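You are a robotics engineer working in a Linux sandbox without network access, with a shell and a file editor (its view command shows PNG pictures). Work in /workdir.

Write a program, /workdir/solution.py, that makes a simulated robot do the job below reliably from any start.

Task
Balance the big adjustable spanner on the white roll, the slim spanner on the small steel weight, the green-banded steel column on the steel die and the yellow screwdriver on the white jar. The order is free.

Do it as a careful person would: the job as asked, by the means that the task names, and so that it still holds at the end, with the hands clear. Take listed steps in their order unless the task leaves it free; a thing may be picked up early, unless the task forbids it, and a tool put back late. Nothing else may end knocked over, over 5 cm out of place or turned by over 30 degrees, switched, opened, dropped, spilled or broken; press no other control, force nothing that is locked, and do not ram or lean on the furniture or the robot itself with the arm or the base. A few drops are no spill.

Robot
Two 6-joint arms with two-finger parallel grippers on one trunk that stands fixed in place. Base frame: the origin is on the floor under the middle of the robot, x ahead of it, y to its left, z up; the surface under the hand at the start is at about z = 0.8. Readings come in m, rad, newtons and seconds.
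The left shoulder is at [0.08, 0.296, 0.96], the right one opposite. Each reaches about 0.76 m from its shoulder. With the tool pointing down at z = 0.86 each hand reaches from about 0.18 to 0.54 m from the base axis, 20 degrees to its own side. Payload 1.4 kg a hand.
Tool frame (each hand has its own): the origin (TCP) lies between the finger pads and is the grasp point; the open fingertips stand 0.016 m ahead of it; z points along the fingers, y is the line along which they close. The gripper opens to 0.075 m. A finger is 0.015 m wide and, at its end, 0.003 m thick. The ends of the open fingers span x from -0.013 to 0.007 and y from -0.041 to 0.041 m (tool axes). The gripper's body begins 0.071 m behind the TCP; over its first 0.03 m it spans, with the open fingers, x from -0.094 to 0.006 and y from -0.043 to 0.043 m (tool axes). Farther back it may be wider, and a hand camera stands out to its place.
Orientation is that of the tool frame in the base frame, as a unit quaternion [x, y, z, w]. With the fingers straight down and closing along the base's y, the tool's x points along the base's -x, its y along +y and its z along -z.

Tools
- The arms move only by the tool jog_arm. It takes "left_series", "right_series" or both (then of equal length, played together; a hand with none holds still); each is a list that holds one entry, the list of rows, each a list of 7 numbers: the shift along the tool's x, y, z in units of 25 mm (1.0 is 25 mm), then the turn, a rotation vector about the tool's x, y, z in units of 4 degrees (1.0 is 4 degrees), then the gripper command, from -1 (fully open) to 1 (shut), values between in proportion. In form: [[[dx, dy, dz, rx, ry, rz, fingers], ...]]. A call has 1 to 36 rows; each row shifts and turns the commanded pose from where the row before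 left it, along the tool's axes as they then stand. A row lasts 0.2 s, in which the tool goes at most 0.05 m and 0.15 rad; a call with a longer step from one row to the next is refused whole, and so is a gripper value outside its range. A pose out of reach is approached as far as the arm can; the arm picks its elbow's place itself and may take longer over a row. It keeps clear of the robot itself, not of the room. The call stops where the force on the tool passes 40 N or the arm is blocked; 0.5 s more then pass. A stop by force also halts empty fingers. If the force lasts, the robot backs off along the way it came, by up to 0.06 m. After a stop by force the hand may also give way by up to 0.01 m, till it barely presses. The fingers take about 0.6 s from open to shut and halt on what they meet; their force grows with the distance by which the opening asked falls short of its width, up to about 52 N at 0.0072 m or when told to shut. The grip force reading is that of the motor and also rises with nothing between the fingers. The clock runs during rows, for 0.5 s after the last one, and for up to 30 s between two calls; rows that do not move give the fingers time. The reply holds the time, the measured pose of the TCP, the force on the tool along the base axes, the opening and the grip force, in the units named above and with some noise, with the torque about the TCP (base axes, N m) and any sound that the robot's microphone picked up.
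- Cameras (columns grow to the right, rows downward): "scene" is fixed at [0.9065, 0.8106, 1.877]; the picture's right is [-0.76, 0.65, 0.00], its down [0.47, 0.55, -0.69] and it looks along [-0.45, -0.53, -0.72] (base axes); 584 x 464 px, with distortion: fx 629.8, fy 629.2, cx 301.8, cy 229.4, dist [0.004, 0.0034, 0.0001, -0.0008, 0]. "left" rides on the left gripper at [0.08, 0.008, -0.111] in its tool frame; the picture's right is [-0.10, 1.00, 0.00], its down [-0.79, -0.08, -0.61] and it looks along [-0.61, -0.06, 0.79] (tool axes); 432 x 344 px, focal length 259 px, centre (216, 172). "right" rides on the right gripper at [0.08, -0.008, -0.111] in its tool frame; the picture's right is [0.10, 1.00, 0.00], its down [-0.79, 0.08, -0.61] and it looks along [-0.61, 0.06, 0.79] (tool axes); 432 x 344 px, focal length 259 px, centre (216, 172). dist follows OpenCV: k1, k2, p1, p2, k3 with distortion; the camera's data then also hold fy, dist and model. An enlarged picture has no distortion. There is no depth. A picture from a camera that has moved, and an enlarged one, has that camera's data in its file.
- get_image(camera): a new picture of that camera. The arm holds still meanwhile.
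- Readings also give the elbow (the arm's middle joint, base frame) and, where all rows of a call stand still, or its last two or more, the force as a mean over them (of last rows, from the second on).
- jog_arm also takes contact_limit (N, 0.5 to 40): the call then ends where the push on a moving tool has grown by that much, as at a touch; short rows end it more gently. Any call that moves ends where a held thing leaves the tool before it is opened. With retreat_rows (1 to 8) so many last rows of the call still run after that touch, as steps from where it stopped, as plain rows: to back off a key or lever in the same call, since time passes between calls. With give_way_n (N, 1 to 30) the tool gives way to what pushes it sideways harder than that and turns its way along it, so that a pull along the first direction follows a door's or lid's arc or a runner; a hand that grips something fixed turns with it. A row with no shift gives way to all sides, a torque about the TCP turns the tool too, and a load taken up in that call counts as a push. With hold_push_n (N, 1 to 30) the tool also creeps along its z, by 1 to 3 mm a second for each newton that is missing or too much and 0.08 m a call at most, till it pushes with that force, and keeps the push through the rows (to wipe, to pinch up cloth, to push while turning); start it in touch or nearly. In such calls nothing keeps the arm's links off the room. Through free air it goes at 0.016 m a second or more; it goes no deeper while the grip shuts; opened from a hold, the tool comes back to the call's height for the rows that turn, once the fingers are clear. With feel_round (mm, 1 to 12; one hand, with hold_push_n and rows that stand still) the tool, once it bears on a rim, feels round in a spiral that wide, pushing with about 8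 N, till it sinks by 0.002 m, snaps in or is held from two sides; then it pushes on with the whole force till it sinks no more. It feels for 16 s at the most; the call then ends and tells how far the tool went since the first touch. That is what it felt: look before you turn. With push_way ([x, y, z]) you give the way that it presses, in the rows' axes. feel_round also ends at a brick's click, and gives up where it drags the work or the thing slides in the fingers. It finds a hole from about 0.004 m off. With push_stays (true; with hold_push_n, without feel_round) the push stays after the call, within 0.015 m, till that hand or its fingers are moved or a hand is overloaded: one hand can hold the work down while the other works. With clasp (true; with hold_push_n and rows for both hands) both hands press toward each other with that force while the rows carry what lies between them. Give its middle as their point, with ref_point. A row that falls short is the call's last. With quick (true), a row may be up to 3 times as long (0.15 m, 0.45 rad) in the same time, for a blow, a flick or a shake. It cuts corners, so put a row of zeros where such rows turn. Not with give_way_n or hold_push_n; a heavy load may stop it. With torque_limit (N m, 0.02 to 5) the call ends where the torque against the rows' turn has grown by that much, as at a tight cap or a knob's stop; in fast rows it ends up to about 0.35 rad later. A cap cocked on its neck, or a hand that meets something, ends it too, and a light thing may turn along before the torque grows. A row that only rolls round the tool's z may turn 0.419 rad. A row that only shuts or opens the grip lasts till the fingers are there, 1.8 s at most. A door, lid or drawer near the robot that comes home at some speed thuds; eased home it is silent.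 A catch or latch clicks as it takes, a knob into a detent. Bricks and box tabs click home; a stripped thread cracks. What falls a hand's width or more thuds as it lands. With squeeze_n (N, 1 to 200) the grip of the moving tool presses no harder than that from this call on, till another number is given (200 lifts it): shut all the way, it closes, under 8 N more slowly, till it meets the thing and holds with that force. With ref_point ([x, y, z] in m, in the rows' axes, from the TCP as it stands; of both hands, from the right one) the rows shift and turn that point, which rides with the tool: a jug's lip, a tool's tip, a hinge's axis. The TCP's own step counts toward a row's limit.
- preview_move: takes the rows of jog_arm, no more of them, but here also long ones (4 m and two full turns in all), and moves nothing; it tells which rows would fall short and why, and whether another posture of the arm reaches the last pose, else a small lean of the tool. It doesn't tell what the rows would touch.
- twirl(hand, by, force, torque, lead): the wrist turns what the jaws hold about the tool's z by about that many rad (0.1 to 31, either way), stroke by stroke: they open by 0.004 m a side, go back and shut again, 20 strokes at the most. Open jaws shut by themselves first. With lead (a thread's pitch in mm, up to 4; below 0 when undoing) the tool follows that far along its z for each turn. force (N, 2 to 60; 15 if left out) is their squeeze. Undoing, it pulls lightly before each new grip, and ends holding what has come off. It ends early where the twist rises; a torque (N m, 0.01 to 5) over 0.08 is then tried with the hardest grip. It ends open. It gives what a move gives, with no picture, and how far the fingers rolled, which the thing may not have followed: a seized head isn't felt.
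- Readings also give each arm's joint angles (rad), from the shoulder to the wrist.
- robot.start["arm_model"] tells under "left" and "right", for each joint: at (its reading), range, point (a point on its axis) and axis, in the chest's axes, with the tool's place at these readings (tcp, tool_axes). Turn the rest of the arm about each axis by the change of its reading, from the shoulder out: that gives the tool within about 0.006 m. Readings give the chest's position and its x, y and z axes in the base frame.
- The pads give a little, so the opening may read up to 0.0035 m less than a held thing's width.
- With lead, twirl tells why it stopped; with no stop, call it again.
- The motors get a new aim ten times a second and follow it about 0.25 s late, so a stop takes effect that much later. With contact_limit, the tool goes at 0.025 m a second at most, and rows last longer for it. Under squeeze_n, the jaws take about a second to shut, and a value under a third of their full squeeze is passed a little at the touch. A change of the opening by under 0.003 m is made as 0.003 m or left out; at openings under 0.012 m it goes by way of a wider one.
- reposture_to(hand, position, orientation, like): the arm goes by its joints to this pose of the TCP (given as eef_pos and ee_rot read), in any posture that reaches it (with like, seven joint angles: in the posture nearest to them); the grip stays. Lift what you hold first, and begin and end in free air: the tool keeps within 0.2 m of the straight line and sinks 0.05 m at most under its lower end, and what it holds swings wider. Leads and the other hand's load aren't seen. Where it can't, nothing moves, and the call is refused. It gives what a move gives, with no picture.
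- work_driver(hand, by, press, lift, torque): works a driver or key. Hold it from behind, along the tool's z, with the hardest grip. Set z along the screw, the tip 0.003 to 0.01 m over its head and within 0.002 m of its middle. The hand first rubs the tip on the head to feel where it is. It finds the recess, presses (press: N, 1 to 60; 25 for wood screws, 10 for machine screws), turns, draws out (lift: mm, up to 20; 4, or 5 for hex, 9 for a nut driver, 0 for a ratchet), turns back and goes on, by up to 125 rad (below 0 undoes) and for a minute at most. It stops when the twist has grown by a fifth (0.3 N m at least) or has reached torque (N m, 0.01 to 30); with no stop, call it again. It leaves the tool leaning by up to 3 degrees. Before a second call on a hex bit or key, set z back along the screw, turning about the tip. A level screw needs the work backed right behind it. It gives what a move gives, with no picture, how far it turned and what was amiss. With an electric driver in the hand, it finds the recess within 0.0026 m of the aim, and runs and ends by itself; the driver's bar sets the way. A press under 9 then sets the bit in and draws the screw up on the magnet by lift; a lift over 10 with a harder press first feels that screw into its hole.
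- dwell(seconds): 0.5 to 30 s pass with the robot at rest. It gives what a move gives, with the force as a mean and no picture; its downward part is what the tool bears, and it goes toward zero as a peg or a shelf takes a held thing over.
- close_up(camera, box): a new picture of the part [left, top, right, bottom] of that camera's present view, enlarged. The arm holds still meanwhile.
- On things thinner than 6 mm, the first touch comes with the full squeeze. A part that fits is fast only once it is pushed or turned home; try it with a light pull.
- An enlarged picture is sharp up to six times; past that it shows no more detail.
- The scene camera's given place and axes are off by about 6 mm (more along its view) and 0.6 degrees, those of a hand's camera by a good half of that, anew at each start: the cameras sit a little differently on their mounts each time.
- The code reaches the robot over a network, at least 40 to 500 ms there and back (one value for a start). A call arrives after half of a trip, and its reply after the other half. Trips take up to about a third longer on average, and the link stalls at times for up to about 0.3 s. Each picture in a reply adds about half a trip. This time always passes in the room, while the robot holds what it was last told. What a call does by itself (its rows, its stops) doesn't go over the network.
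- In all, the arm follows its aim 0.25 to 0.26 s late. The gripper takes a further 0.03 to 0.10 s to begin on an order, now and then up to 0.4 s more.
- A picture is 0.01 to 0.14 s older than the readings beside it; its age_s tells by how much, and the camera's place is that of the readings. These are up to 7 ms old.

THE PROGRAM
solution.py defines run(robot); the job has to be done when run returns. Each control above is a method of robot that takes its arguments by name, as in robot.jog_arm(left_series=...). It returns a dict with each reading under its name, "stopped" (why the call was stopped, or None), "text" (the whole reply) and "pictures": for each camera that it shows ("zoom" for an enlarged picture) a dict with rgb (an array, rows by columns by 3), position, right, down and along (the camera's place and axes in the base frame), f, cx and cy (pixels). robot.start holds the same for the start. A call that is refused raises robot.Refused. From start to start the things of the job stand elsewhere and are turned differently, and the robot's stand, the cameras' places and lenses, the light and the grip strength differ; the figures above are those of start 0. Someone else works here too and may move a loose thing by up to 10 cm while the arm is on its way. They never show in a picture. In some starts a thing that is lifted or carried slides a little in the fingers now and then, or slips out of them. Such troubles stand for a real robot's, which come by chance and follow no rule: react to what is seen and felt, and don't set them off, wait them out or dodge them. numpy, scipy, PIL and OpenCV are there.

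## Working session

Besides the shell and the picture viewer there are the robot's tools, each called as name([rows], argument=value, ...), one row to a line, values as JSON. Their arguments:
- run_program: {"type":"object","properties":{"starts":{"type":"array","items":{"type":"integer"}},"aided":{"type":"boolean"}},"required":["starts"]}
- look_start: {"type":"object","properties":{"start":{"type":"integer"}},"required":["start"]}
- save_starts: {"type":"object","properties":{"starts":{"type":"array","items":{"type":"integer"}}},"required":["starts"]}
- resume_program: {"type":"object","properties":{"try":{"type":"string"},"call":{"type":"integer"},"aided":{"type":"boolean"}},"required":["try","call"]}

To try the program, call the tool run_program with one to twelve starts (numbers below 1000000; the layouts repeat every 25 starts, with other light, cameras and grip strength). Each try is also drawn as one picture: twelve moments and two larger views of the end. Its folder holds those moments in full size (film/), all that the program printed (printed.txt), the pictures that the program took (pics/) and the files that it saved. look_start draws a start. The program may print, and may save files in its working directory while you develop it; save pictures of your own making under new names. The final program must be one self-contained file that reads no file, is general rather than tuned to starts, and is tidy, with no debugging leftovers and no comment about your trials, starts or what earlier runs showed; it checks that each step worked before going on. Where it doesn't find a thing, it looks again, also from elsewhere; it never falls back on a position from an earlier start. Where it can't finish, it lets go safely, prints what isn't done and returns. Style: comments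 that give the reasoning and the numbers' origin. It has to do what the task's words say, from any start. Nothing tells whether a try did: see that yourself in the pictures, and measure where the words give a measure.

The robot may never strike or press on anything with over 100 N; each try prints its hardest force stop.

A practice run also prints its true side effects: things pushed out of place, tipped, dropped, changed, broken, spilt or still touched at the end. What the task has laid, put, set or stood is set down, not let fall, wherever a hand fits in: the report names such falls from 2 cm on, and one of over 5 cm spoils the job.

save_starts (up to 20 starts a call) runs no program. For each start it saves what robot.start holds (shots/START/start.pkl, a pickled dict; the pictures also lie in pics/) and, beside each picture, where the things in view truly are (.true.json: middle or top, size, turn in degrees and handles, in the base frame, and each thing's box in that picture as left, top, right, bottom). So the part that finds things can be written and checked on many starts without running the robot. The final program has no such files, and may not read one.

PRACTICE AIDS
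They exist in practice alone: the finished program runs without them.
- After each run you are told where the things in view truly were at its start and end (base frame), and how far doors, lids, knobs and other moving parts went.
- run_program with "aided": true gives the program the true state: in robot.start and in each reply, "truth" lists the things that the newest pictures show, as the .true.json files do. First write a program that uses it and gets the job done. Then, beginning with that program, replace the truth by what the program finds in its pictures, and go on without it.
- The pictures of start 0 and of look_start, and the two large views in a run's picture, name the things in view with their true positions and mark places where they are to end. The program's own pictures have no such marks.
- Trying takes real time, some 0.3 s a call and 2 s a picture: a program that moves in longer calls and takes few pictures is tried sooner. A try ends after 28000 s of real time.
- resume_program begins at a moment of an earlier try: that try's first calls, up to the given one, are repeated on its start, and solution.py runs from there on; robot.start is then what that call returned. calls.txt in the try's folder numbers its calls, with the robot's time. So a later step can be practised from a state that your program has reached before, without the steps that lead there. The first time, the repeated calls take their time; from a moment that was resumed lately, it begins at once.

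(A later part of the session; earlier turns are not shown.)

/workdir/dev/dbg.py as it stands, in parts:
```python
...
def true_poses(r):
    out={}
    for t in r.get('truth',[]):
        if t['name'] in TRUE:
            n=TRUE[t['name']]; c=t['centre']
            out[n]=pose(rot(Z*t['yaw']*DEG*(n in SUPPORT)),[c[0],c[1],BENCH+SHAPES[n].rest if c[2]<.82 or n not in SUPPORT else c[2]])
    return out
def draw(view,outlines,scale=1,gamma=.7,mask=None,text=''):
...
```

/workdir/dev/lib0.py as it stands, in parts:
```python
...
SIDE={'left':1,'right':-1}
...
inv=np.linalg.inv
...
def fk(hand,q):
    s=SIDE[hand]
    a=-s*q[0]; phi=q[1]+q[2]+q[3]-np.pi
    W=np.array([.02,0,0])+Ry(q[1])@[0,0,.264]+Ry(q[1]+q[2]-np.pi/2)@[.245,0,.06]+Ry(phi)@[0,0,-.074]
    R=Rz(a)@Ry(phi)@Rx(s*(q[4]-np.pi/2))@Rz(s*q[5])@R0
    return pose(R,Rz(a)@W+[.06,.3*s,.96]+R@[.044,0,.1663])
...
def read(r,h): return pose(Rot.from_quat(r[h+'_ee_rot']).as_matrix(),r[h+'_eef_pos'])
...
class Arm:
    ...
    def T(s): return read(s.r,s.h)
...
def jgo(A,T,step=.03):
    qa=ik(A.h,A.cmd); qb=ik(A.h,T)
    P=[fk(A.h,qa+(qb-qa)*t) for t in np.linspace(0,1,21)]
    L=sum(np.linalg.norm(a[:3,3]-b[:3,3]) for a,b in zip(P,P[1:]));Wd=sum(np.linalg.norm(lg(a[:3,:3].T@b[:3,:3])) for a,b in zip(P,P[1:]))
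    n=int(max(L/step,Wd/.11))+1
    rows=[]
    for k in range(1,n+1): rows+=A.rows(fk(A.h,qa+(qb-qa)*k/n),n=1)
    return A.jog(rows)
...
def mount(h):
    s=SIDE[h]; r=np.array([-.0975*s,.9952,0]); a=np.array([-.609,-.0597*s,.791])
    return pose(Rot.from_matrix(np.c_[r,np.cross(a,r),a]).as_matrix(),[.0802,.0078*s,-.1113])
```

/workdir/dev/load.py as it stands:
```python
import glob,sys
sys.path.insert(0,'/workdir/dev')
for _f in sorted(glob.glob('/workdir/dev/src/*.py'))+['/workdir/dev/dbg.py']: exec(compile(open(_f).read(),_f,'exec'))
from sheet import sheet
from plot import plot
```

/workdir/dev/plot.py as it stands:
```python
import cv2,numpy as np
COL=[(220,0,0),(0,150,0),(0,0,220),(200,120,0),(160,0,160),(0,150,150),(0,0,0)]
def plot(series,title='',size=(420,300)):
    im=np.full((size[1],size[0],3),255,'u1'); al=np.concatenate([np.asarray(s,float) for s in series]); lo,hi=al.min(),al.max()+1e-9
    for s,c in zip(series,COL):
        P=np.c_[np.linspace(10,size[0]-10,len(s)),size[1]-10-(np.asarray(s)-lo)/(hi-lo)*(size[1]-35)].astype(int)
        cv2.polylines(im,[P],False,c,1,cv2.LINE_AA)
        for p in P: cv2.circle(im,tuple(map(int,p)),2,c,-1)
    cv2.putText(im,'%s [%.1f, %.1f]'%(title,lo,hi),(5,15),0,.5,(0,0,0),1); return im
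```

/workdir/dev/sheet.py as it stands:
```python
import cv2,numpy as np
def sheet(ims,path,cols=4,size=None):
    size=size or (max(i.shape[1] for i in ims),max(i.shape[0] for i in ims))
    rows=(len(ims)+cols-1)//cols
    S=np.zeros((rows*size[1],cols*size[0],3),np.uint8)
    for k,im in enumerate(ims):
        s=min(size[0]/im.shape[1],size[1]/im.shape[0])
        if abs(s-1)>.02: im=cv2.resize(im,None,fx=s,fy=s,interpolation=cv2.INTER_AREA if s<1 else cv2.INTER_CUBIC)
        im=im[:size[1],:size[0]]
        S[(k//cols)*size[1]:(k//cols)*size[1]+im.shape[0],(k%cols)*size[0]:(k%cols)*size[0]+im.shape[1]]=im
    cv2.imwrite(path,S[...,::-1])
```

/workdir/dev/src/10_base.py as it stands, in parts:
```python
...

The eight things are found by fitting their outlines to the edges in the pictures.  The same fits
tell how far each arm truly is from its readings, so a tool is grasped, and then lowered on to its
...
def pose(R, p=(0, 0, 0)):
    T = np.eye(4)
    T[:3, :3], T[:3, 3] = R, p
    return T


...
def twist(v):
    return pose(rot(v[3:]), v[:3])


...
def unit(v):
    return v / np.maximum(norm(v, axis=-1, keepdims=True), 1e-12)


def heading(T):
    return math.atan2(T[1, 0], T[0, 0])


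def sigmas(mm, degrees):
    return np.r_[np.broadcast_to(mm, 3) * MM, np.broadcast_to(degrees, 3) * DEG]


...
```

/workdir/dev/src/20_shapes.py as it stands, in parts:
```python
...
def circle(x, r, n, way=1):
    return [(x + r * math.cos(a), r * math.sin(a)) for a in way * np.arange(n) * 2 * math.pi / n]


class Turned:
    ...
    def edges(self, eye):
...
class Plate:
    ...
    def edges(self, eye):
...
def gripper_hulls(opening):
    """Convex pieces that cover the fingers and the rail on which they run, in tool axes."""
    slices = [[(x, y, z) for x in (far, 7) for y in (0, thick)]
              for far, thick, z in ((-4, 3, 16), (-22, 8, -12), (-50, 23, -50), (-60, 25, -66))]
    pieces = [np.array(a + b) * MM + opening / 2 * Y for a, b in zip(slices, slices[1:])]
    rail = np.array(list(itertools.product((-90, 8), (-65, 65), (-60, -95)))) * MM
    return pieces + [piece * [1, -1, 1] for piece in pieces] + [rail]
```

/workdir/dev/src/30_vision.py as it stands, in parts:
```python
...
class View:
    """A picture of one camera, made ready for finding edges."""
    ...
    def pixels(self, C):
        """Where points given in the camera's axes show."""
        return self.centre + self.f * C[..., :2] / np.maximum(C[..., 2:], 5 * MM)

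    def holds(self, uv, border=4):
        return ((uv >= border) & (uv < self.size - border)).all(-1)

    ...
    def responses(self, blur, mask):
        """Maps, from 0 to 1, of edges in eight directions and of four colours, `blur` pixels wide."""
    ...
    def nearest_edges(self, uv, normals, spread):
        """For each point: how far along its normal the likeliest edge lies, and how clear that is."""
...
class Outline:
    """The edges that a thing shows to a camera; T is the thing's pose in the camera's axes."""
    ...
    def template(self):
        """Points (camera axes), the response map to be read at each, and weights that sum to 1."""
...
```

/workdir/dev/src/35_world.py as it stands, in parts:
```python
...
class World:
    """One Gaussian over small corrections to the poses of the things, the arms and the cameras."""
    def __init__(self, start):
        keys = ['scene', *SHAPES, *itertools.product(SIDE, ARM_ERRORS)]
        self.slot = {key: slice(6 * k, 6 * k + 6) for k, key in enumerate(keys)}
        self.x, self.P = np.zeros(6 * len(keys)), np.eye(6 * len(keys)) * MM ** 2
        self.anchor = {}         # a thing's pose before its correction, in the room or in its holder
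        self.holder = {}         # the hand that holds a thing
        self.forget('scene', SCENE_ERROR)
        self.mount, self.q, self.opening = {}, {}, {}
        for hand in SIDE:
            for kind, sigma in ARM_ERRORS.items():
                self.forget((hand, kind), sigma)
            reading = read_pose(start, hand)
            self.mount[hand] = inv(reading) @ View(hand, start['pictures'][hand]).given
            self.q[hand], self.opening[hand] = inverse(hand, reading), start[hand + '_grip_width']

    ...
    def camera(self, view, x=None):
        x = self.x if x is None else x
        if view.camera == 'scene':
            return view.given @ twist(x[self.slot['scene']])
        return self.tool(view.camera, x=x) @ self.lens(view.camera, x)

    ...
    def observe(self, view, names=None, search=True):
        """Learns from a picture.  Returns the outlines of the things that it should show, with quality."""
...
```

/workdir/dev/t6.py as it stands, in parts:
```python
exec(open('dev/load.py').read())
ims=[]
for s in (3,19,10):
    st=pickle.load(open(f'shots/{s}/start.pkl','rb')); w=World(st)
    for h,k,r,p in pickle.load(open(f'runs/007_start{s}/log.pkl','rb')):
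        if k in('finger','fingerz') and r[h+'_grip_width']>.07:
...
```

View /workdir/viz/a.png

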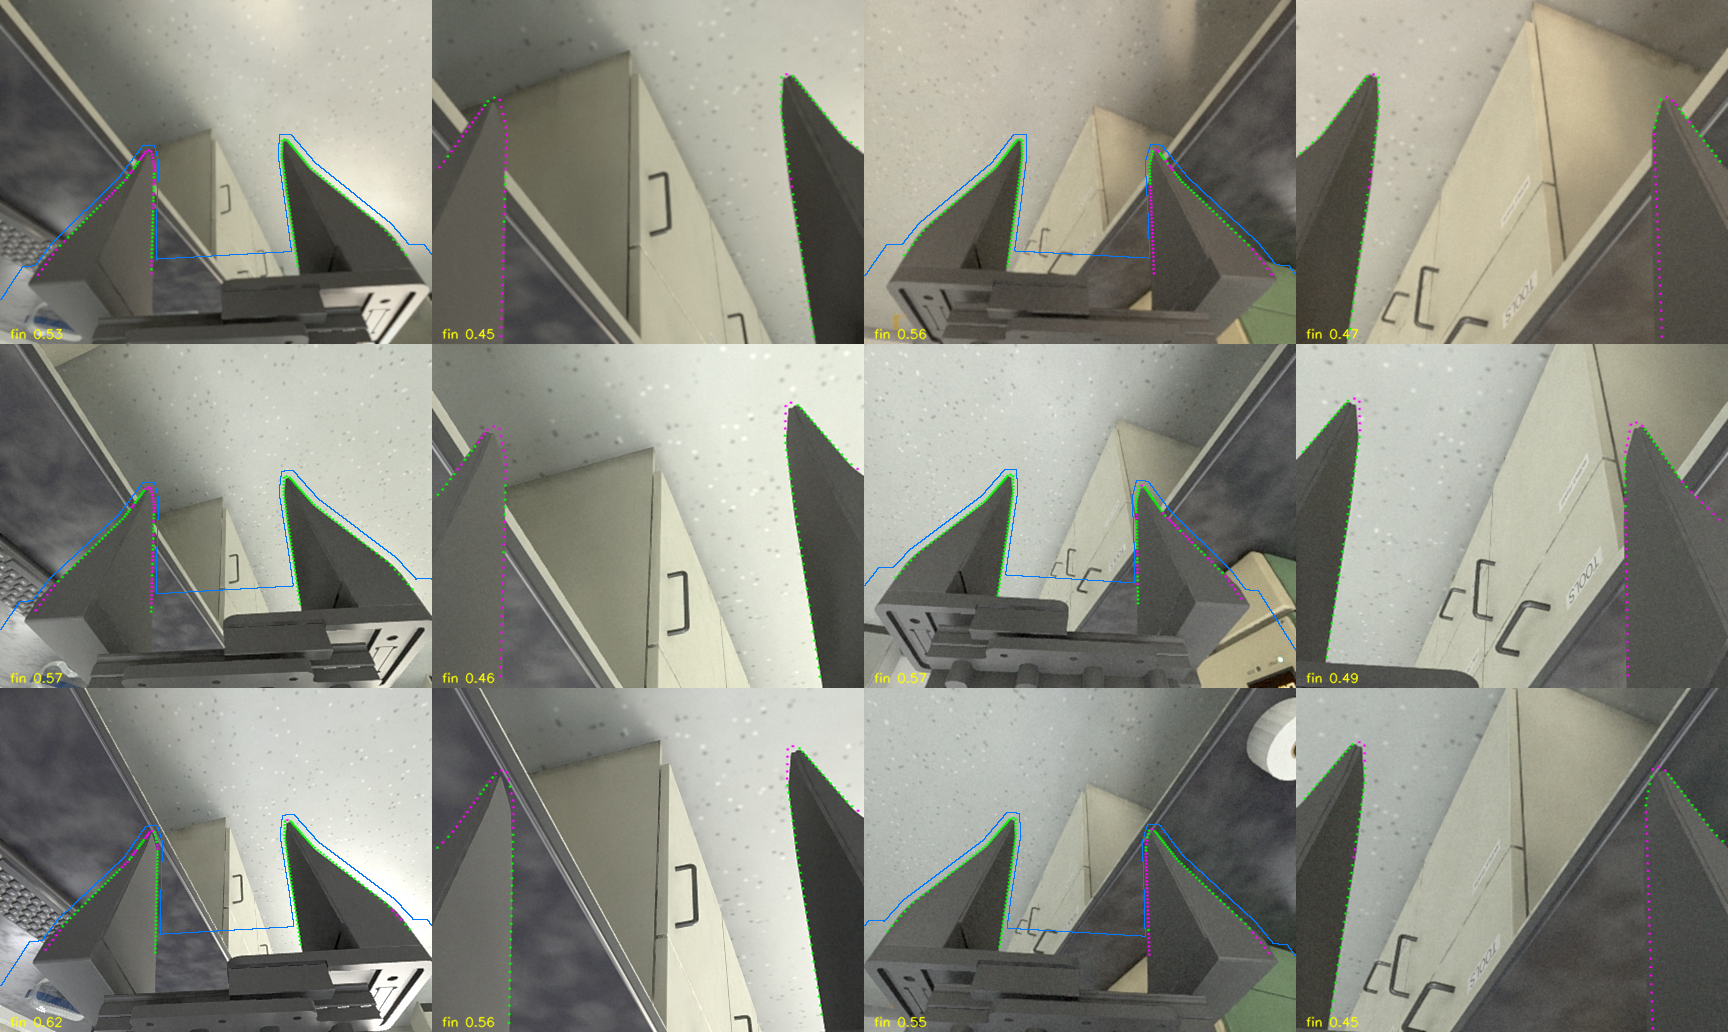

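```bash
cd /workdir; cat > dev/t7.py <<'E'
exec(open('dev/load.py').read())
np.set_printoptions(precision=2)
G=[]
for s in (3,19,10):
    st=pickle.load(open(f'shots/{s}/start.pkl','rb')); w=World(st); L=pickle.load(open(f'runs/007_start{s}/log.pkl','rb'))
    for hh in SIDE:
        V=[(View(h,list(p['pictures'].values())[0]),r[h+'_grip_width']) for h,k,r,p in L if h==hh and k in('finger','fingerz') and r[h+'_grip_width']>.02][::-1]
        w.opening[hh]=V[1][1]; w.observe(V[1][0],[FINGERS]); G.append([V,w.mount[hh],w.x[w.slot[hh,'mount']].copy()])
for s in range(25):
    st=pickle.load(open(f'shots/{s}/start.pkl','rb')); w=World(st)
    for h in SIDE:
        v=View(h,st['pictures'][h]); o=w.observe(v,[FINGERS])
        if o[FINGERS].quality>.33: G.append([[(v,w.opening[h])],w.mount[h],w.x[w.slot[h,'mount']].copy()])
print(len(G))
F=np.array([(-38,0,-36),(-4,0,14),(6,0,16),(6,2.4,15),(6,7.5,-12),(6,22,-50),(6,23.5,-62)],float); F0=F.copy()
cnt=[max(1,round(norm(b-a)/2)) for a,b in zip(F,F[1:])]
B=np.vstack([np.outer(1-t,np.eye(7)[i])+np.outer(t,np.eye(7)[i+1]) for i,n in enumerate(cnt) for t in [(np.arange(n)+.5)/n]])
sig=np.full((7,3),3.); sig[:3,1]=.3
info=np.diag(1/ARM_ERRORS['mount']**2)
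for sp in (1,1,.7,.7,.5,.5,.3,.3,.3,.3):
    H=np.diag(1/sig.ravel()**2); g=-H@(F-F0).ravel(); keep=[]; Q=[]
    for grp in G:
        V,M,m=grp; Hm=info.copy(); gm=-info@m; Hfm=np.zeros((21,6)); T=inv(M@twist(m))
        for v,op in V:
            for sg in (1,-1):
                S=np.array([1,sg,1]); P=((B@F)*MM+op/2*Y)*S; D=np.repeat(unit(np.diff(F,axis=0)),cnt,0)*S
                o=Outline(v,(P,D,np.ones(len(P))),T); ok=v.holds(o.uv); px=max(1,sp*MM*v.f/np.median(o.C[:,2]))
                off,cl=v.nearest_edges(o.uv,o.normals,px); wt=cl*o.weights*ok/px**2; Q.append((cl*ok).sum()/ok.sum())
                a=v.f/o.C[:,2:]*np.c_[o.normals,-(o.normals*o.C[:,:2]).sum(1)/o.C[:,2]]
                Jm=-np.c_[a,np.cross(o.C,a)]; Jf=(B[:,:,None]*((a@T[:3,:3])*S*MM)[:,None]).reshape(len(P),-1)
                H+=Jf.T@(Jf*wt[:,None]); g+=Jf.T@(wt*off); Hfm+=Jf.T@(Jm*wt[:,None]); Hm+=Jm.T@(Jm*wt[:,None]); gm+=Jm.T@(wt*off)
        H-=Hfm@np.linalg.solve(Hm,Hfm.T); g-=Hfm@np.linalg.solve(Hm,gm); keep.append((Hm,gm,Hfm))
    d=np.linalg.solve(H,g); F+=d.reshape(7,3)
    for grp,(Hm,gm,Hfm) in zip(G,keep): grp[2]=grp[2]+np.linalg.solve(Hm,gm-Hfm.T@d)
    print(np.mean(Q).round(3),end=' ')
print(); print([tuple(r) for r in F.round(1).tolist()]); m=np.array([g[2] for g in G])*[1e3,1e3,1e3,57,57,57]; print(m.mean(0),m.std(0)); print(m[:6])
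E
python3 dev/t7.py
```

```text
51
0.535 0.57 0.557 0.561 0.544 0.546 0.54 0.543 0.546 0.549 
[(-41.0, 1.5, -26.4), (-8.0, -0.2, 11.5), (4.8, 0.2, 15.6), (6.4, 2.6, 14.6), (6.4, 7.6, -13.0), (6.1, 23.5, -50.4), (10.7, 20.5, -57.8)]
[-0.55  0.06 -0.26 -0.01 -0.02 -0.01] [2.2  2.12 4.15 0.15 0.13 0.16]
[[ 2.18 -4.2   1.07  0.07 -0.41  0.23]
 [-4.79 -3.12 -0.3   0.05  0.25  0.23]
 [ 0.91 -0.74  2.94  0.18 -0.27  0.04]
 [ 2.09  1.56 -4.19  0.04  0.08  0.01]
 [-2.12 -0.51  0.84  0.23 -0.07  0.03]
 [-1.79  1.5   3.99  0.19  0.17  0.06]]
```

```bash
cd /workdir; python3 - <<'E'
s=open('dev/src/20_shapes.py').read()
import re
s=re.sub(r"FINGER = np.array\(.*\n","FINGER = np.array([(-41, 1.5, -26.4), (-8, 0, 11.5), (4.8, 0, 15.6), (6.4, 2.6, 14.6), (6.4, 7.6, -13),\n                   (6.2, 22.6, -48)])\n",s)
s=s.replace("((-4, 3, 16), (-22, 8, -12), (-50, 23, -50), (-60, 25, -66))","((-4, 3, 16), (-29, 8, -12), (-60, 23, -50), (-60, 25, -66))").replace("(-60, -95)","(-63, -95)")
open('dev/src/20_shapes.py','w').write(s)
E
cat > dev/exp5.py <<'E'
def run(robot):
    log=[]
    arms={h:Arm(robot,h) for h in SIDE}
    for A in arms.values(): jgo(A,fk(A.h,np.array([-1.55,.1,1.65,1.35,1.57,0])))
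    log.append(robot.get_image(camera='scene'))
    for b in ([0,0,292,232],[292,0,584,232],[0,232,292,464],[292,232,584,464]): log.append(robot.close_up(camera='scene',box=b))
    for h in SIDE: log.append(robot.get_image(camera=h))
    pickle.dump((robot.start,log),open('log.pkl','wb'))
E
cat dev/lib0.py dev/exp5.py > solution.py
```

```text
(no output)
```

run_program(starts=[25,26,27,29,30,32,33,38,39,41], aided=true)

```text
start 25: the program ran to its end; ended at 14 s after 9 calls; force stops 0; side effects: none; picture: runs/010_start25/film.png
truly, at the start (base frame, m): adjustable spanner middle [0.415, 0.095, 0.808], turned 43.0 degrees; label roll middle [0.521, -0.275, 0.82], turned 25.0 degrees; spanner middle [0.385, 0.341, 0.804], turned 91.0 degrees; test weight middle [0.553, 0.166, 0.823], turned 120.0 degrees; green-banded steel column middle [0.56, -0.16, 0.807], turned 33.0 degrees; pellet die middle [0.579, -0.007, 0.833], turned -36.0 degrees; flat screwdriver middle [0.531, 0.299, 0.815], turned -153.0 degrees; blending jar middle [0.348, 0.485, 0.842], turned -93.0 degrees
truly, at the end (base frame, m): adjustable spanner middle [0.415, 0.095, 0.808], turned 43.0 degrees; label roll middle [0.521, -0.275, 0.82], turned 25.0 degrees; spanner middle [0.385, 0.341, 0.804], turned 91.0 degrees; test weight middle [0.553, 0.166, 0.823], turned 120.0 degrees; green-banded steel column middle [0.56, -0.16, 0.807], turned 33.0 degrees; pellet die middle [0.579, -0.007, 0.833], turned -36.0 degrees; flat screwdriver middle [0.531, 0.299, 0.815], turned -153.0 degrees; blending jar middle [0.348, 0.485, 0.842], turned -93.0 degrees

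start 26: the program ran to its end; ended at 9 s after 9 calls; force stops 0; side effects: none; picture: runs/010_start26/film.png
truly, at the start (base frame, m): adjustable spanner middle [0.387, -0.155, 0.808], turned 0.0 degrees; label roll middle [0.358, -0.277, 0.82], turned 125.0 degrees; spanner middle [0.393, 0.205, 0.804], turned -81.0 degrees; test weight middle [0.531, 0.155, 0.823], turned -79.0 degrees; green-banded steel column middle [0.604, -0.216, 0.807], turned 37.0 degrees; pellet die middle [0.599, -0.038, 0.833], turned 19.0 degrees; flat screwdriver middle [0.59, 0.205, 0.815], turned -90.0 degrees; blending jar middle [0.391, 0.373, 0.842], turned -106.0 degrees
truly, at the end (base frame, m): adjustable spanner middle [0.387, -0.155, 0.808], turned 0.0 degrees; label roll middle [0.358, -0.277, 0.82], turned 125.0 degrees; spanner middle [0.393, 0.205, 0.804], turned -81.0 degrees; test weight middle [0.531, 0.155, 0.823], turned -79.0 degrees; green-banded steel column middle [0.604, -0.216, 0.807], turned 37.0 degrees; pellet die middle [0.599, -0.038, 0.833], turned 19.0 degrees; flat screwdriver middle [0.59, 0.205, 0.815], turned -90.0 degrees; blending jar middle [0.391, 0.373, 0.842], turned -106.0 degrees

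start 27: the program ran to its end; ended at 9 s after 9 calls; force stops 0; side effects: none; picture: runs/010_start27/film.png
truly, at the start (base frame, m): adjustable spanner middle [0.402, -0.062, 0.808], turned 85.0 degrees; label roll middle [0.374, -0.273, 0.82], turned 75.0 degrees; spanner middle [0.437, 0.282, 0.804], turned 51.0 degrees; test weight middle [0.509, 0.167, 0.823], turned 122.0 degrees; green-banded steel column middle [0.562, -0.037, 0.807], turned -98.0 degrees; pellet die middle [0.486, -0.039, 0.833], turned 156.0 degrees; flat screwdriver middle [0.599, 0.226, 0.815], turned 81.0 degrees; blending jar middle [0.442, 0.502, 0.842], turned 62.0 degrees; columns drawer middle [0.5, 0.15, 0.622], slid to 0.0 (shut 0.0, open 0.38)
truly, at the end (base frame, m): adjustable spanner middle [0.402, -0.062, 0.808], turned 85.0 degrees; label roll middle [0.374, -0.273, 0.82], turned 75.0 degrees; spanner middle [0.437, 0.282, 0.804], turned 51.0 degrees; test weight middle [0.509, 0.167, 0.823], turned 122.0 degrees; green-banded steel column middle [0.562, -0.037, 0.807], turned -98.0 degrees; pellet die middle [0.486, -0.039, 0.833], turned 156.0 degrees; flat screwdriver middle [0.599, 0.226, 0.815], turned 81.0 degrees; blending jar middle [0.442, 0.502, 0.842], turned 62.0 degrees
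truly, parts that move: columns drawer slides from 0 (shut) to 380 (open) mm: 0 at the start, 0 to 0 on the way, 0 at the end

start 29: the program ran to its end; ended at 11 s after 9 calls; force stops 0; side effects: none; picture: runs/010_start29/film.png
truly, at the start (base frame, m): adjustable spanner middle [0.315, -0.388, 0.808], turned 102.0 degrees; label roll middle [0.509, -0.601, 0.82], turned 90.0 degrees; spanner middle [0.421, -0.018, 0.804], turned -22.0 degrees; test weight middle [0.459, -0.144, 0.823], turned 53.0 degrees; green-banded steel column middle [0.51, -0.407, 0.807], turned -178.0 degrees; pellet die middle [0.444, -0.324, 0.833], turned 166.0 degrees; flat screwdriver middle [0.54, -0.026, 0.815], turned -90.0 degrees; blending jar middle [0.45, 0.093, 0.842], turned 180.0 degrees; pen middle [0.63, -0.226, 0.805], turned -90.0 degrees; computer mouse middle [0.689, 0.268, 0.819], turned -75.0 degrees; middle monitor panel middle [0.738, -0.342, 1.04], turned to -0.1 degrees (shut -4.0, open 18.0)
truly, at the end (base frame, m): adjustable spanner middle [0.315, -0.388, 0.808], turned 102.0 degrees; label roll middle [0.509, -0.601, 0.82], turned 90.0 degrees; spanner middle [0.421, -0.018, 0.804], turned -22.0 degrees; test weight middle [0.459, -0.144, 0.823], turned 53.0 degrees; green-banded steel column middle [0.51, -0.407, 0.807], turned -178.0 degrees; pellet die middle [0.444, -0.324, 0.833], turned 166.0 degrees; flat screwdriver middle [0.54, -0.026, 0.815], turned -90.0 degrees; blending jar middle [0.45, 0.093, 0.842], turned 180.0 degrees
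truly, parts that move: middle monitor panel turns from -4 (shut) to 18 (open) degrees: -0.1 at the start, -0.1 to -0.1 on the way, -0.1 at the end

start 30: the program ran to its end; ended at 10 s after 9 calls; force stops 0; side effects: none; picture: runs/010_start30/film.png
truly, at the start (base frame, m): adjustable spanner middle [0.31, -0.386, 0.808], turned 73.0 degrees; label roll middle [0.433, -0.627, 0.82], turned 148.0 degrees; spanner middle [0.339, -0.091, 0.804], turned -113.0 degrees; test weight middle [0.443, -0.034, 0.823], turned -103.0 degrees; green-banded steel column middle [0.459, -0.431, 0.807], turned 11.0 degrees; pellet die middle [0.452, -0.36, 0.833], turned -66.0 degrees; flat screwdriver middle [0.543, 0.05, 0.815], turned -96.0 degrees; blending jar middle [0.378, 0.081, 0.842], turned 26.0 degrees; pen middle [0.63, -0.257, 0.805], turned -90.0 degrees; middle monitor panel middle [0.738, -0.392, 1.04], turned to -0.1 degrees (shut -4.0, open 18.0); keyboard middle [0.55, 0.57, 0.813], turned -86.0 degrees; computer mouse middle [0.689, 0.218, 0.819], turned -75.0 degrees; left monitor panel middle [0.728, 0.425, 1.067], turned to -0.1 degrees (shut -4.0, open 18.0)
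truly, at the end (base frame, m): adjustable spanner middle [0.31, -0.386, 0.808], turned 73.0 degrees; label roll middle [0.433, -0.627, 0.82], turned 148.0 degrees; spanner middle [0.339, -0.091, 0.804], turned -113.0 degrees; test weight middle [0.443, -0.034, 0.823], turned -103.0 degrees; green-banded steel column middle [0.459, -0.431, 0.807], turned 11.0 degrees; pellet die middle [0.452, -0.36, 0.833], turned -66.0 degrees; flat screwdriver middle [0.543, 0.05, 0.815], turned -96.0 degrees; blending jar middle [0.378, 0.081, 0.842], turned 26.0 degrees
truly, parts that move: middle monitor panel turns from -4 (shut) to 18 (open) degrees: -0.1 at the start, -0.1 to -0.1 on the way, -0.1 at the end; left monitor panel turns from -4 (shut) to 18 (open) degrees: -0.1 at the start, -0.1 to -0.1 on the way, -0.1 at the end

start 32: the program ran to its end; ended at 13 s after 9 calls; force stops 0; side effects: none; picture: runs/010_start32/film.png
truly, at the start (base frame, m): adjustable spanner middle [0.359, -0.244, 0.808], turned 75.0 degrees; label roll middle [0.411, -0.512, 0.82], turned 152.0 degrees; spanner middle [0.498, -0.096, 0.804], turned 94.0 degrees; test weight middle [0.555, -0.042, 0.823], turned -8.0 degrees; green-banded steel column middle [0.551, -0.408, 0.807], turned 119.0 degrees; pellet die middle [0.461, -0.292, 0.833], turned -128.0 degrees; flat screwdriver middle [0.586, 0.122, 0.815], turned -2.0 degrees; blending jar middle [0.504, 0.051, 0.842], turned 166.0 degrees
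truly, at the end (base frame, m): adjustable spanner middle [0.359, -0.244, 0.808], turned 75.0 degrees; label roll middle [0.411, -0.512, 0.82], turned 152.0 degrees; spanner middle [0.498, -0.096, 0.804], turned 94.0 degrees; test weight middle [0.555, -0.042, 0.823], turned -8.0 degrees; green-banded steel column middle [0.551, -0.408, 0.807], turned 119.0 degrees; pellet die middle [0.461, -0.292, 0.833], turned -128.0 degrees; flat screwdriver middle [0.586, 0.122, 0.815], turned -2.0 degrees; blending jar middle [0.504, 0.051, 0.842], turned 166.0 degrees

start 33: the program ran to its end; ended at 9 s after 9 calls; force stops 0; side effects: none; picture: runs/010_start33/film.png
truly, at the start (base frame, m): adjustable spanner middle [0.398, -0.254, 0.808], turned -72.0 degrees; label roll middle [0.49, -0.525, 0.82], turned -97.0 degrees; spanner middle [0.412, -0.039, 0.804], turned 79.0 degrees; test weight middle [0.483, -0.052, 0.823], turned 42.0 degrees; green-banded steel column middle [0.549, -0.378, 0.807], turned -8.0 degrees; pellet die middle [0.51, -0.255, 0.833], turned -149.0 degrees; flat screwdriver middle [0.601, -0.012, 0.815], turned -105.0 degrees; blending jar middle [0.499, 0.308, 0.842], turned 21.0 degrees
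truly, at the end (base frame, m): adjustable spanner middle [0.398, -0.254, 0.808], turned -72.0 degrees; label roll middle [0.49, -0.525, 0.82], turned -97.0 degrees; spanner middle [0.412, -0.039, 0.804], turned 79.0 degrees; test weight middle [0.483, -0.052, 0.823], turned 42.0 degrees; green-banded steel column middle [0.549, -0.378, 0.807], turned -8.0 degrees; pellet die middle [0.51, -0.255, 0.833], turned -149.0 degrees; flat screwdriver middle [0.601, -0.012, 0.815], turned -105.0 degrees; blending jar middle [0.499, 0.308, 0.842], turned 21.0 degrees

start 38: the program ran to its end; ended at 8 s after 9 calls; force stops 0; side effects: none; picture: runs/010_start38/film.png
truly, at the start (base frame, m): adjustable spanner middle [0.326, -0.285, 0.808], turned 89.0 degrees; label roll middle [0.507, -0.502, 0.82], turned 16.0 degrees; spanner middle [0.362, -0.01, 0.804], turned -99.0 degrees; test weight middle [0.448, -0.042, 0.823], turned 126.0 degrees; green-banded steel column middle [0.515, -0.328, 0.807], turned 5.0 degrees; pellet die middle [0.413, -0.239, 0.833], turned 156.0 degrees; flat screwdriver middle [0.559, -0.043, 0.815], turned 83.0 degrees; blending jar middle [0.446, 0.112, 0.842], turned 142.0 degrees; pen middle [0.63, -0.169, 0.805], turned -90.0 degrees; keyboard middle [0.55, 0.57, 0.813], turned -86.0 degrees; middle monitor panel middle [0.738, -0.392, 1.04], turned to -0.1 degrees (shut -4.0, open 18.0); computer mouse middle [0.689, 0.218, 0.819], turned -75.0 degrees; left monitor panel middle [0.728, 0.425, 1.067], turned to -0.1 degrees (shut -4.0, open 18.0)
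truly, at the end (base frame, m): adjustable spanner middle [0.326, -0.285, 0.808], turned 89.0 degrees; label roll middle [0.507, -0.502, 0.82], turned 16.0 degrees; spanner middle [0.362, -0.01, 0.804], turned -99.0 degrees; test weight middle [0.448, -0.042, 0.823], turned 126.0 degrees; green-banded steel column middle [0.515, -0.328, 0.807], turned 5.0 degrees; pellet die middle [0.413, -0.239, 0.833], turned 156.0 degrees; flat screwdriver middle [0.559, -0.043, 0.815], turned 83.0 degrees; blending jar middle [0.446, 0.112, 0.842], turned 142.0 degrees
truly, parts that move: middle monitor panel turns from -4 (shut) to 18 (open) degrees: -0.1 at the start, -0.1 to -0.1 on the way, -0.1 at the end; left monitor panel turns from -4 (shut) to 18 (open) degrees: -0.1 at the start, -0.1 to -0.1 on the way, -0.1 at the end

start 39: the program ran to its end; ended at 10 s after 9 calls; force stops 0; side effects: none; picture: runs/010_start39/film.png
truly, at the start (base frame, m): adjustable spanner middle [0.414, -0.099, 0.808], turned -87.0 degrees; label roll middle [0.446, -0.414, 0.82], turned 173.0 degrees; spanner middle [0.512, 0.058, 0.804], turned -85.0 degrees; test weight middle [0.641, 0.096, 0.823], turned -41.0 degrees; green-banded steel column middle [0.626, -0.177, 0.807], turned 177.0 degrees; pellet die middle [0.488, -0.098, 0.833], turned -94.0 degrees; flat screwdriver middle [0.561, 0.223, 0.815], turned -154.0 degrees; blending jar middle [0.401, 0.417, 0.842], turned -156.0 degrees
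truly, at the end (base frame, m): adjustable spanner middle [0.414, -0.099, 0.808], turned -87.0 degrees; label roll middle [0.446, -0.414, 0.82], turned 173.0 degrees; spanner middle [0.512, 0.058, 0.804], turned -85.0 degrees; test weight middle [0.641, 0.096, 0.823], turned -41.0 degrees; green-banded steel column middle [0.626, -0.177, 0.807], turned 177.0 degrees; pellet die middle [0.488, -0.098, 0.833], turned -94.0 degrees; flat screwdriver middle [0.561, 0.223, 0.815], turned -154.0 degrees; blending jar middle [0.401, 0.417, 0.842], turned -156.0 degrees

start 41: the program ran to its end; ended at 9 s after 9 calls; force stops 0; side effects: none; picture: runs/010_start41/film.png
truly, at the start (base frame, m): adjustable spanner middle [0.461, -0.322, 0.808], turned -30.0 degrees; label roll middle [0.376, -0.583, 0.82], turned -54.0 degrees; spanner middle [0.407, -0.013, 0.804], turned -78.0 degrees; test weight middle [0.488, -0.022, 0.823], turned -58.0 degrees; green-banded steel column middle [0.577, -0.447, 0.807], turned -10.0 degrees; pellet die middle [0.455, -0.2, 0.833], turned 98.0 degrees; flat screwdriver middle [0.571, -0.103, 0.815], turned 77.0 degrees; blending jar middle [0.369, 0.153, 0.842], turned 103.0 degrees; pen middle [0.68, -0.216, 0.805], turned -90.0 degrees
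truly, at the end (base frame, m): adjustable spanner middle [0.461, -0.322, 0.808], turned -30.0 degrees; label roll middle [0.376, -0.583, 0.82], turned -54.0 degrees; spanner middle [0.407, -0.013, 0.804], turned -78.0 degrees; test weight middle [0.488, -0.022, 0.823], turned -58.0 degrees; green-banded steel column middle [0.577, -0.447, 0.807], turned -10.0 degrees; pellet die middle [0.455, -0.2, 0.833], turned 98.0 degrees; flat screwdriver middle [0.571, -0.103, 0.815], turned 77.0 degrees; blending jar middle [0.369, 0.153, 0.842], turned 103.0 degrees
```

```bash
cd /workdir; cat > dev/src/37_seek.py <<'E'
# ---------------------------------------------------------------------------------------------
# Finding a thing anew.

ON_BENCH = sigmas((25, 25, .3), (.3, .3, 4))       # a thing that lies or stands flat, somewhere near
WORK_AREA = np.array([(.22, -.76), (.76, .64)])    # corners of the part of the bench that a hand reaches


def on_bench(name, xy, yaw=0.):
    return pose(rot(yaw * Z), [*xy, BENCH + SHAPES[name].rest])


class Seeker:
    """Slides a thing's outline over the bench, at every turn, in one picture."""
    STEP = 2.5 * MM
    LAYER = 15 * MM              # an outline is split into layers this thick, each slid in its own plane
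    RIM = 50                     # steps by which the longest tool reaches beyond its middle

    def __init__(self, world, view, area, mask):
        self.view, self.camera, self.low = view, world.camera(view), area[0]
        self.cells = np.ceil((area[1] - area[0]) / self.STEP).astype(int) + 1
        self.distance = norm(np.r_[area.mean(0), BENCH] - self.camera[:3, 3])
        self.responses = view.responses(self.STEP * view.f / self.distance, mask)
        self.planes = {}

    def plane(self, kind, layer):
        if (kind, layer) not in self.planes:
            corner = np.r_[self.low - self.RIM * self.STEP, BENCH + (layer + .4) * self.LAYER]
            H = self.view.K @ self.camera[:3, :3].T @ np.c_[self.STEP * X, self.STEP * Y, corner - self.camera[:3, 3]]
            size = tuple(int(n) for n in self.cells + 2 * self.RIM)
            flat = cv2.warpPerspective(self.responses[kind], H, size, borderValue=CHANCE,
                                       flags=cv2.INTER_LINEAR | cv2.WARP_INVERSE_MAP)
            rows, columns = np.ogrid[:size[1], :size[0]]
            flat[H[2, 0] * columns + H[2, 1] * rows + H[2, 2] < 20 * MM] = CHANCE     # behind the camera
            self.planes[kind, layer] = flat
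        return self.planes[kind, layer]

    def places(self, name, keep):
        """The likeliest poses of the thing, best first."""
        shape, eye = SHAPES[name], self.camera[:3, 3]
        yaws = np.arange(0, 180 if name == COLUMN else 360, 3) * DEG if name in SUPPORT else [0.]
        best, turn = np.zeros((2, *self.cells[::-1]), 'f4')
        # An outline changes with the line of sight, so the area is taken in patches some 25 degrees wide.
        cuts = [np.linspace(0, n, int(n * self.STEP / (.45 * self.distance)) + 2).astype(int) for n in self.cells]
        for (x0, x1), (y0, y1) in itertools.product(*(zip(cut, cut[1:]) for cut in cuts)):
            middle = self.low + self.STEP * np.array([x0 + x1, y0 + y1]) / 2
            if not self.view.holds(self.view.pixels(at(inv(self.camera), [*middle, BENCH])), -self.view.f / 2):
                continue
            for yaw in yaws:
                T = inv(self.camera) @ on_bench(name, middle, yaw)
                C, kinds, W = Outline(self.view, shape.edges(inv(T)[:3, 3]), T, shape.paint).template()
                P = at(self.camera, C)
                layers = np.maximum((P[:, 2] - BENCH) // self.LAYER, 0).astype(int)
                P = eye + (P - eye) * ((BENCH + (layers + .4) * self.LAYER - eye[2]) / (P[:, 2] - eye[2]))[:, None]
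                steps = np.clip(np.round((P[:, :2] - middle) / self.STEP), -self.RIM, self.RIM).astype(int) + self.RIM
                score = np.zeros((y1 - y0, x1 - x0), 'f4')
                for (i, j), kind, layer, w in zip(steps, kinds, layers, W):
                    score = cv2.scaleAdd(self.plane(kind, layer)[y0 + j:y1 + j, x0 + i:x1 + i], w, score)
                turn[y0:y1, x0:x1][score > best[y0:y1, x0:x1]] = yaw
                best[y0:y1, x0:x1] = np.maximum(best[y0:y1, x0:x1], score)
        found = []
        for _ in range(keep):
            j, i = np.unravel_index(best.argmax(), best.shape)
            found.append((float(best[j, i]), on_bench(name, self.low + self.STEP * np.array([i, j]), turn[j, i])))
            cv2.circle(best, (int(i), int(j)), 4, 0, -1)
        return found


def mosaic(tiles):
    """One picture from enlarged ones of the same camera and scale, and a mask of their seams."""
    cx, cy = max(tile['cx'] for tile in tiles), max(tile['cy'] for tile in tiles)
    height, width = tiles[0]['rgb'].shape[:2]
    corners = [(round(cx - tile['cx']), round(cy - tile['cy'])) for tile in tiles]
    right, bottom = np.max(corners, 0) + [width, height]
    rgb, seams = np.zeros((bottom, right, 3), 'u1'), np.ones((bottom, right), 'u1')
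    for tile, (u, v) in zip(tiles, corners):
        rgb[v:v + height, u:u + width] = tile['rgb']
        seams[v + 3:v + height - 3, u + 3:u + width - 3] = 0
    return dict(tiles[0], rgb=rgb, cx=cx, cy=cy), seams


E
cat > dev/t8.py <<'E'
exec(open('dev/load.py').read())
import copy
ims=[]
for s in map(int,sys.argv[1:]):
    st,L=pickle.load(open(f'runs/010_start{s}/log.pkl','rb')); w=World(st); t0=time.time()
    tiles=[r['pictures']['zoom'] for r in L[1:5]]
    if s==25: print([(t['f'],t['cx'],t['cy'],t['rgb'].shape) for t in tiles])
    tr={}
    for r in [st]+L: tr.update(true_poses(r))
    p,seams=mosaic(tiles); v=View('scene',p); S=Seeker(w,v,WORK_AREA,seams); line=''; O={}
    for n in SHAPES:
        line+='\n   %-7s'%n[:7]
        for k,(sc,T) in enumerate(S.places(n,3)):
            c=copy.deepcopy(w); c.put(n,T,ON_BENCH); o=c.fit(v,[n],c.x,(2,1.5,1,1,.5,.5))[2]; q=o[n].quality if n in o else 0
            d=norm(T[:2,3]-tr[n][:2,3])*1e3; a=(heading(inv(tr[n])@T)/DEG+90)%(180 if n==COLUMN else 360)-90
            line+=' | %.2f %.2f %s'%(sc,q,'OK  ' if d<35 and abs(a)<8 and k==0 else '%3d,%d'%(d,a))
            if k==0: O.update(o)
    print(s,'%.0fs'%(time.time()-t0),line); ims.append(draw(v,O))
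    for h,r in zip(SIDE,L[5:]):
        vv=View(h,r['pictures'][h]); o=w.observe(vv,[FINGERS]); print('   ',h,o[FINGERS].quality.round(2),w.x[w.slot[h,'mount']]*[1e3,1e3,1e3,57,57,57],end='')
    print()
sheet(ims,'viz/a.png',4,(584,464))
E
python3 dev/t8.py 25 26 27 29 30 32 33 38 39 41
```

```text
[(881.5, 600.2, 456.8, (462, 584, 3)), (881.5, 20.7, 456.8, (462, 584, 3)), (881.8, 600.3, -5.2, (462, 584, 3)), (881.8, 20.6, -5.2, (462, 584, 3))]
25 16s 
   adjusta | 0.63 0.67 OK   | 0.52 0.43  10,8 | 0.48 0.39  12,0
   slim sp | 0.68 0.74 OK   | 0.55 0.48 253,-45 | 0.50 0.49 348,1
   column  | 0.60 0.47 OK   | 0.43 0.27  11,-2 | 0.43 0.36  12,3
   screwdr | 0.51 0.63 OK   | 0.42 0.41  13,-6 | 0.42 0.52  14,2
   roll    | 0.76 0.71 OK   | 0.40 0.46 907,0 | 0.39 0.23 922,0
   weight  | 0.60 0.76 OK   | 0.41 0.38 346,0 | 0.40 0.37 333,0
   die     | 0.59 0.66 OK   | 0.38 0.43 612,0 | 0.36 0.42 621,0
   jar     | 0.71 0.74 OK   | 0.48 0.38   8,0 | 0.39 0.74  20,0
    left 0.85 [-3.9 -1.9 -8.6 -0.2 -0.2  0.1]    right 0.85 [ 4.2 -1.2 -5.2 -0.1  0.2  0. ]
26 15s 
   adjusta | 0.56 0.74 OK   | 0.43 0.41  27,0 | 0.35 0.33  18,-8
   slim sp | 0.61 0.69 OK   | 0.36 0.36  18,-8 | 0.35 0.41  13,179
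   column  | 0.53 0.37 OK   | 0.40 0.20  21,2 | 0.38 0.28  21,-3
   screwdr | 0.66 0.60 OK   | 0.49 0.39  15,3 | 0.47 0.37  27,3
   roll    | 0.76 0.74 OK   | 0.39 0.25  11,0 | 0.38 0.19 311,0
   weight  | 0.58 0.75 OK   | 0.32 0.32 469,0 | 0.31 0.31 279,0
   die     | 0.51 0.61 OK   | 0.31 0.24 174,0 | 0.25 0.26 448,0
   jar     | 0.67 0.72 OK   | 0.49 0.38  35,0 | 0.33 0.33  10,0
    left 0.83 [ 0.9  1.8 -4.2  0.  -0.2 -0.3]    right 0.84 [-1.8 -1.2 -4.9  0.1  0.1  0.1]
27 12s 
   adjusta | 0.61 0.66 OK   | 0.46 0.41  10,7 | 0.41 0.36 654,188
   slim sp | 0.62 0.69 OK   | 0.51 0.41 354,33 | 0.46 0.43 333,41
   column  | 0.55 0.45 OK   | 0.41 0.54 344,-33 | 0.40 0.28  19,2
   screwdr | 0.61 0.50 OK   | 0.44 0.31 101,179 | 0.43 0.39  16,-2
   roll    | 0.82 0.79 OK   | 0.36 0.24 289,0 | 0.35 0.20  15,0
   weight  | 0.67 0.81 OK   | 0.37 0.33 449,0 | 0.35 0.38 423,0
   die     | 0.60 0.66 OK   | 0.31 0.33 589,0 | 0.30 0.33 681,0
   jar     | 0.67 0.76 OK   | 0.42 0.34   5,0 | 0.35 0.53 758,0
    left 0.84 [ 1.1  4.1  4.1 -0.  -0.1 -0. ]    right 0.83 [ 0.2  0.4 -0.9 -0.  -0.1 -0.1]
29 5s 
   adjusta | 0.55 0.55 OK   | 0.41 0.39   3,8 | 0.41 0.43  20,2
   slim sp | 0.69 0.63 OK   | 0.54 0.54 415,124 | 0.42 0.38 408,22
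   column  | 0.68 0.63 OK   | 0.53 0.44   5,1 | 0.51 0.44  20,1
   screwdr | 0.67 0.60 OK   | 0.51 0.45  13,0 | 0.41 0.48  14,0
   roll    | 0.84 0.86 OK   | 0.43 0.34  36,0 | 0.42 0.86   4,0
   weight  | 0.64 0.74 OK   | 0.39 0.44 239,0 | 0.35 0.35 196,0
   die     | 0.59 0.65 OK   | 0.33 0.34   7,0 | 0.28 0.25 270,0
   jar     | 0.67 0.70 OK   | 0.44 0.30   8,0 | 0.30 0.30  20,0
    left 0.76 [ 1.2  0.7 -1.1  0.1 -0.2 -0.2]    right 0.83 [ 1.  -0.4  0.3 -0.   0.1  0. ]
30 9s 
   adjusta | 0.68 0.60 OK   | 0.48 0.47  20,1 | 0.47 0.40   6,7
   slim sp | 0.69 0.69 OK   | 0.56 0.39 313,187 | 0.52 0.54 600,205
   column  | 0.61 0.47 OK   | 0.45 0.32   5,1 | 0.42 0.31  24,-1
   screwdr | 0.51 0.59 OK   | 0.42 0.61  15,0 | 0.40 0.53  25,0
   roll    | 0.80 0.74 OK   | 0.47 0.39 1120,0 | 0.47 0.37 1226,0
   weight  | 0.63 0.78 OK   | 0.41 0.42 449,0 | 0.40 0.45 644,0
   die     | 0.55 0.63 OK   | 0.39 0.44 873,0 | 0.39 0.42 945,0
   jar     | 0.74 0.76 OK   | 0.47 0.37  11,0 | 0.37 0.36  29,0
    left 0.84 [-2.6 -1.9  3.2  0.1 -0.2 -0. ]    right 0.77 [-4.1 -0.4  6.9  0.1 -0.2 -0.1]
32 14s 
   adjusta | 0.60 0.66 OK   | 0.43 0.36  10,9 | 0.42 0.36  14,-6
   slim sp | 0.59 0.75 OK   | 0.54 0.45 229,-15 | 0.44 0.43 239,163
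   column  | 0.61 0.59 OK   | 0.42 0.34  10,1 | 0.40 0.24  12,1
   screwdr | 0.57 0.46 OK   | 0.44 0.29  19,-1 | 0.39 0.22 121,173
   roll    | 0.79 0.77 OK   | 0.38 0.19 376,0 | 0.37 0.24 322,0
   weight  | 0.57 0.81 OK   | 0.31 0.30 496,0 | 0.30 0.35 239,0
   die     | 0.53 0.61 OK   | 0.21 0.23  10,0 | 0.20 0.14  26,0
   jar     | 0.66 0.75 OK   | 0.40 0.34  13,0 | 0.33 0.31  16,0
    left 0.82 [-2.8 -4.6 -3.8 -0.  -0.2  0.1]    right 0.83 [-1.1  0.  -8.9 -0.1 -0.1  0. ]
33 8s 
   adjusta | 0.55 0.52 OK   | 0.39 0.40  13,0 | 0.37 0.45  18,0
   slim sp | 0.55 0.50 OK   | 0.45 0.38 373,92 | 0.44 0.39 196,209
   column  | 0.63 0.51 OK   | 0.50 0.33  20,-10 | 0.50 0.39 408,8
   screwdr | 0.53 0.49 OK   | 0.43 0.46   7,0 | 0.38 0.21 119,183
   roll    | 0.79 0.84 OK   | 0.46 0.84  13,0 | 0.46 0.84  19,0
   weight  | 0.52 0.67 OK   | 0.39 0.33 256,0 | 0.33 0.28 463,0
   die     | 0.46 0.57 OK   | 0.29 0.29  50,0 | 0.27 0.50  10,0
   jar     | 0.62 0.65 OK   | 0.44 0.28  18,0 | 0.32 0.13  12,0
    left 0.82 [ 0.1 -4.   5.7  0.1 -0.1 -0. ]    right 0.85 [ 0.2  0.8 -0.9  0.1  0.1 -0. ]
38 14s 
   adjusta | 0.61 0.62 OK   | 0.42 0.41  20,-8 | 0.39 0.41  27,7
   slim sp | 0.57 0.67 OK   | 0.53 0.53 276,189 | 0.43 0.45 286,189
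   column  | 0.67 0.58 OK   | 0.52 0.46  13,1 | 0.48 0.31  23,1
   screwdr | 0.62 0.55 OK   | 0.48 0.44  23,-2 | 0.45 0.40   6,-2
   roll    | 0.58 0.61 OK   | 0.38 0.19 528,0 | 0.37 0.18 710,0
   weight  | 0.56 0.77 OK   | 0.35 0.33 186,0 | 0.32 0.32 188,0
   die     | 0.53 0.62 OK   | 0.25 0.29  30,0 | 0.24 0.20  18,0
   jar     | 0.68 0.76 OK   | 0.38 0.34  23,0 | 0.35 0.35   5,0
    left 0.83 [ 0.8 -2.6 -0.4  0.   0.1  0.4]    right 0.85 [-2.4 -0.3 -2.3  0.1  0.   0.1]
39 12s 
   adjusta | 0.68 0.58 OK   | 0.51 0.44  12,-8 | 0.46 0.42  28,8
   slim sp | 0.67 0.71 OK   | 0.59 0.52 171,-4 | 0.47 0.41 190,175
   column  | 0.69 0.60 OK   | 0.52 0.45  29,0 | 0.47 0.32 214,-84
   screwdr | 0.51 0.50 OK   | 0.41 0.54 336,244 | 0.41 0.40  19,-1
   roll    | 0.70 0.79 OK   | 0.37 0.23 270,0 | 0.37 0.17 392,0
   weight  | 0.66 0.82 OK   | 0.33 0.31 316,0 | 0.32 0.29  14,0
   die     | 0.60 0.65 OK   | 0.30 0.31  45,0 | 0.26 0.25 109,0
   jar     | 0.74 0.75 OK   | 0.52 0.37  18,0 | 0.38 0.25  18,0
    left 0.85 [ 4.1 -0.  -6.3 -0.2 -0.1 -0.2]    right 0.86 [-0.6 -3.3  1.3  0.   0.  -0.2]
41 8s 
   adjusta | 0.53 0.53 OK   | 0.45 0.47  20,-6 | 0.39 0.35   3,12
   slim sp | 0.54 0.58 OK   | 0.49 0.38 299,45 | 0.44 0.38 458,69
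   column  | 0.67 0.63 OK   | 0.53 0.50   9,1 | 0.50 0.45  15,1
   screwdr | 0.34 0.39 218,72 | 0.32 0.19  16,7 | 0.32 0.37 218,72
   roll    | 0.76 0.79 OK   | 0.43 0.79   3,0 | 0.39 0.25  17,0
   weight  | 0.52 0.70 OK   | 0.31 0.30 553,0 | 0.29 0.27 183,0
   die     | 0.52 0.58 OK   | 0.27 0.27 353,0 | 0.26 0.25 353,0
   jar     | 0.63 0.71 OK   | 0.46 0.36  14,0 | 0.33 0.19  12,0
    left 0.81 [ 2.7 -0.  -3.1  0.  -0.   0.1]    right 0.84 [-0.4 -0.2 -2.2 -0.1  0.1  0.1]
```

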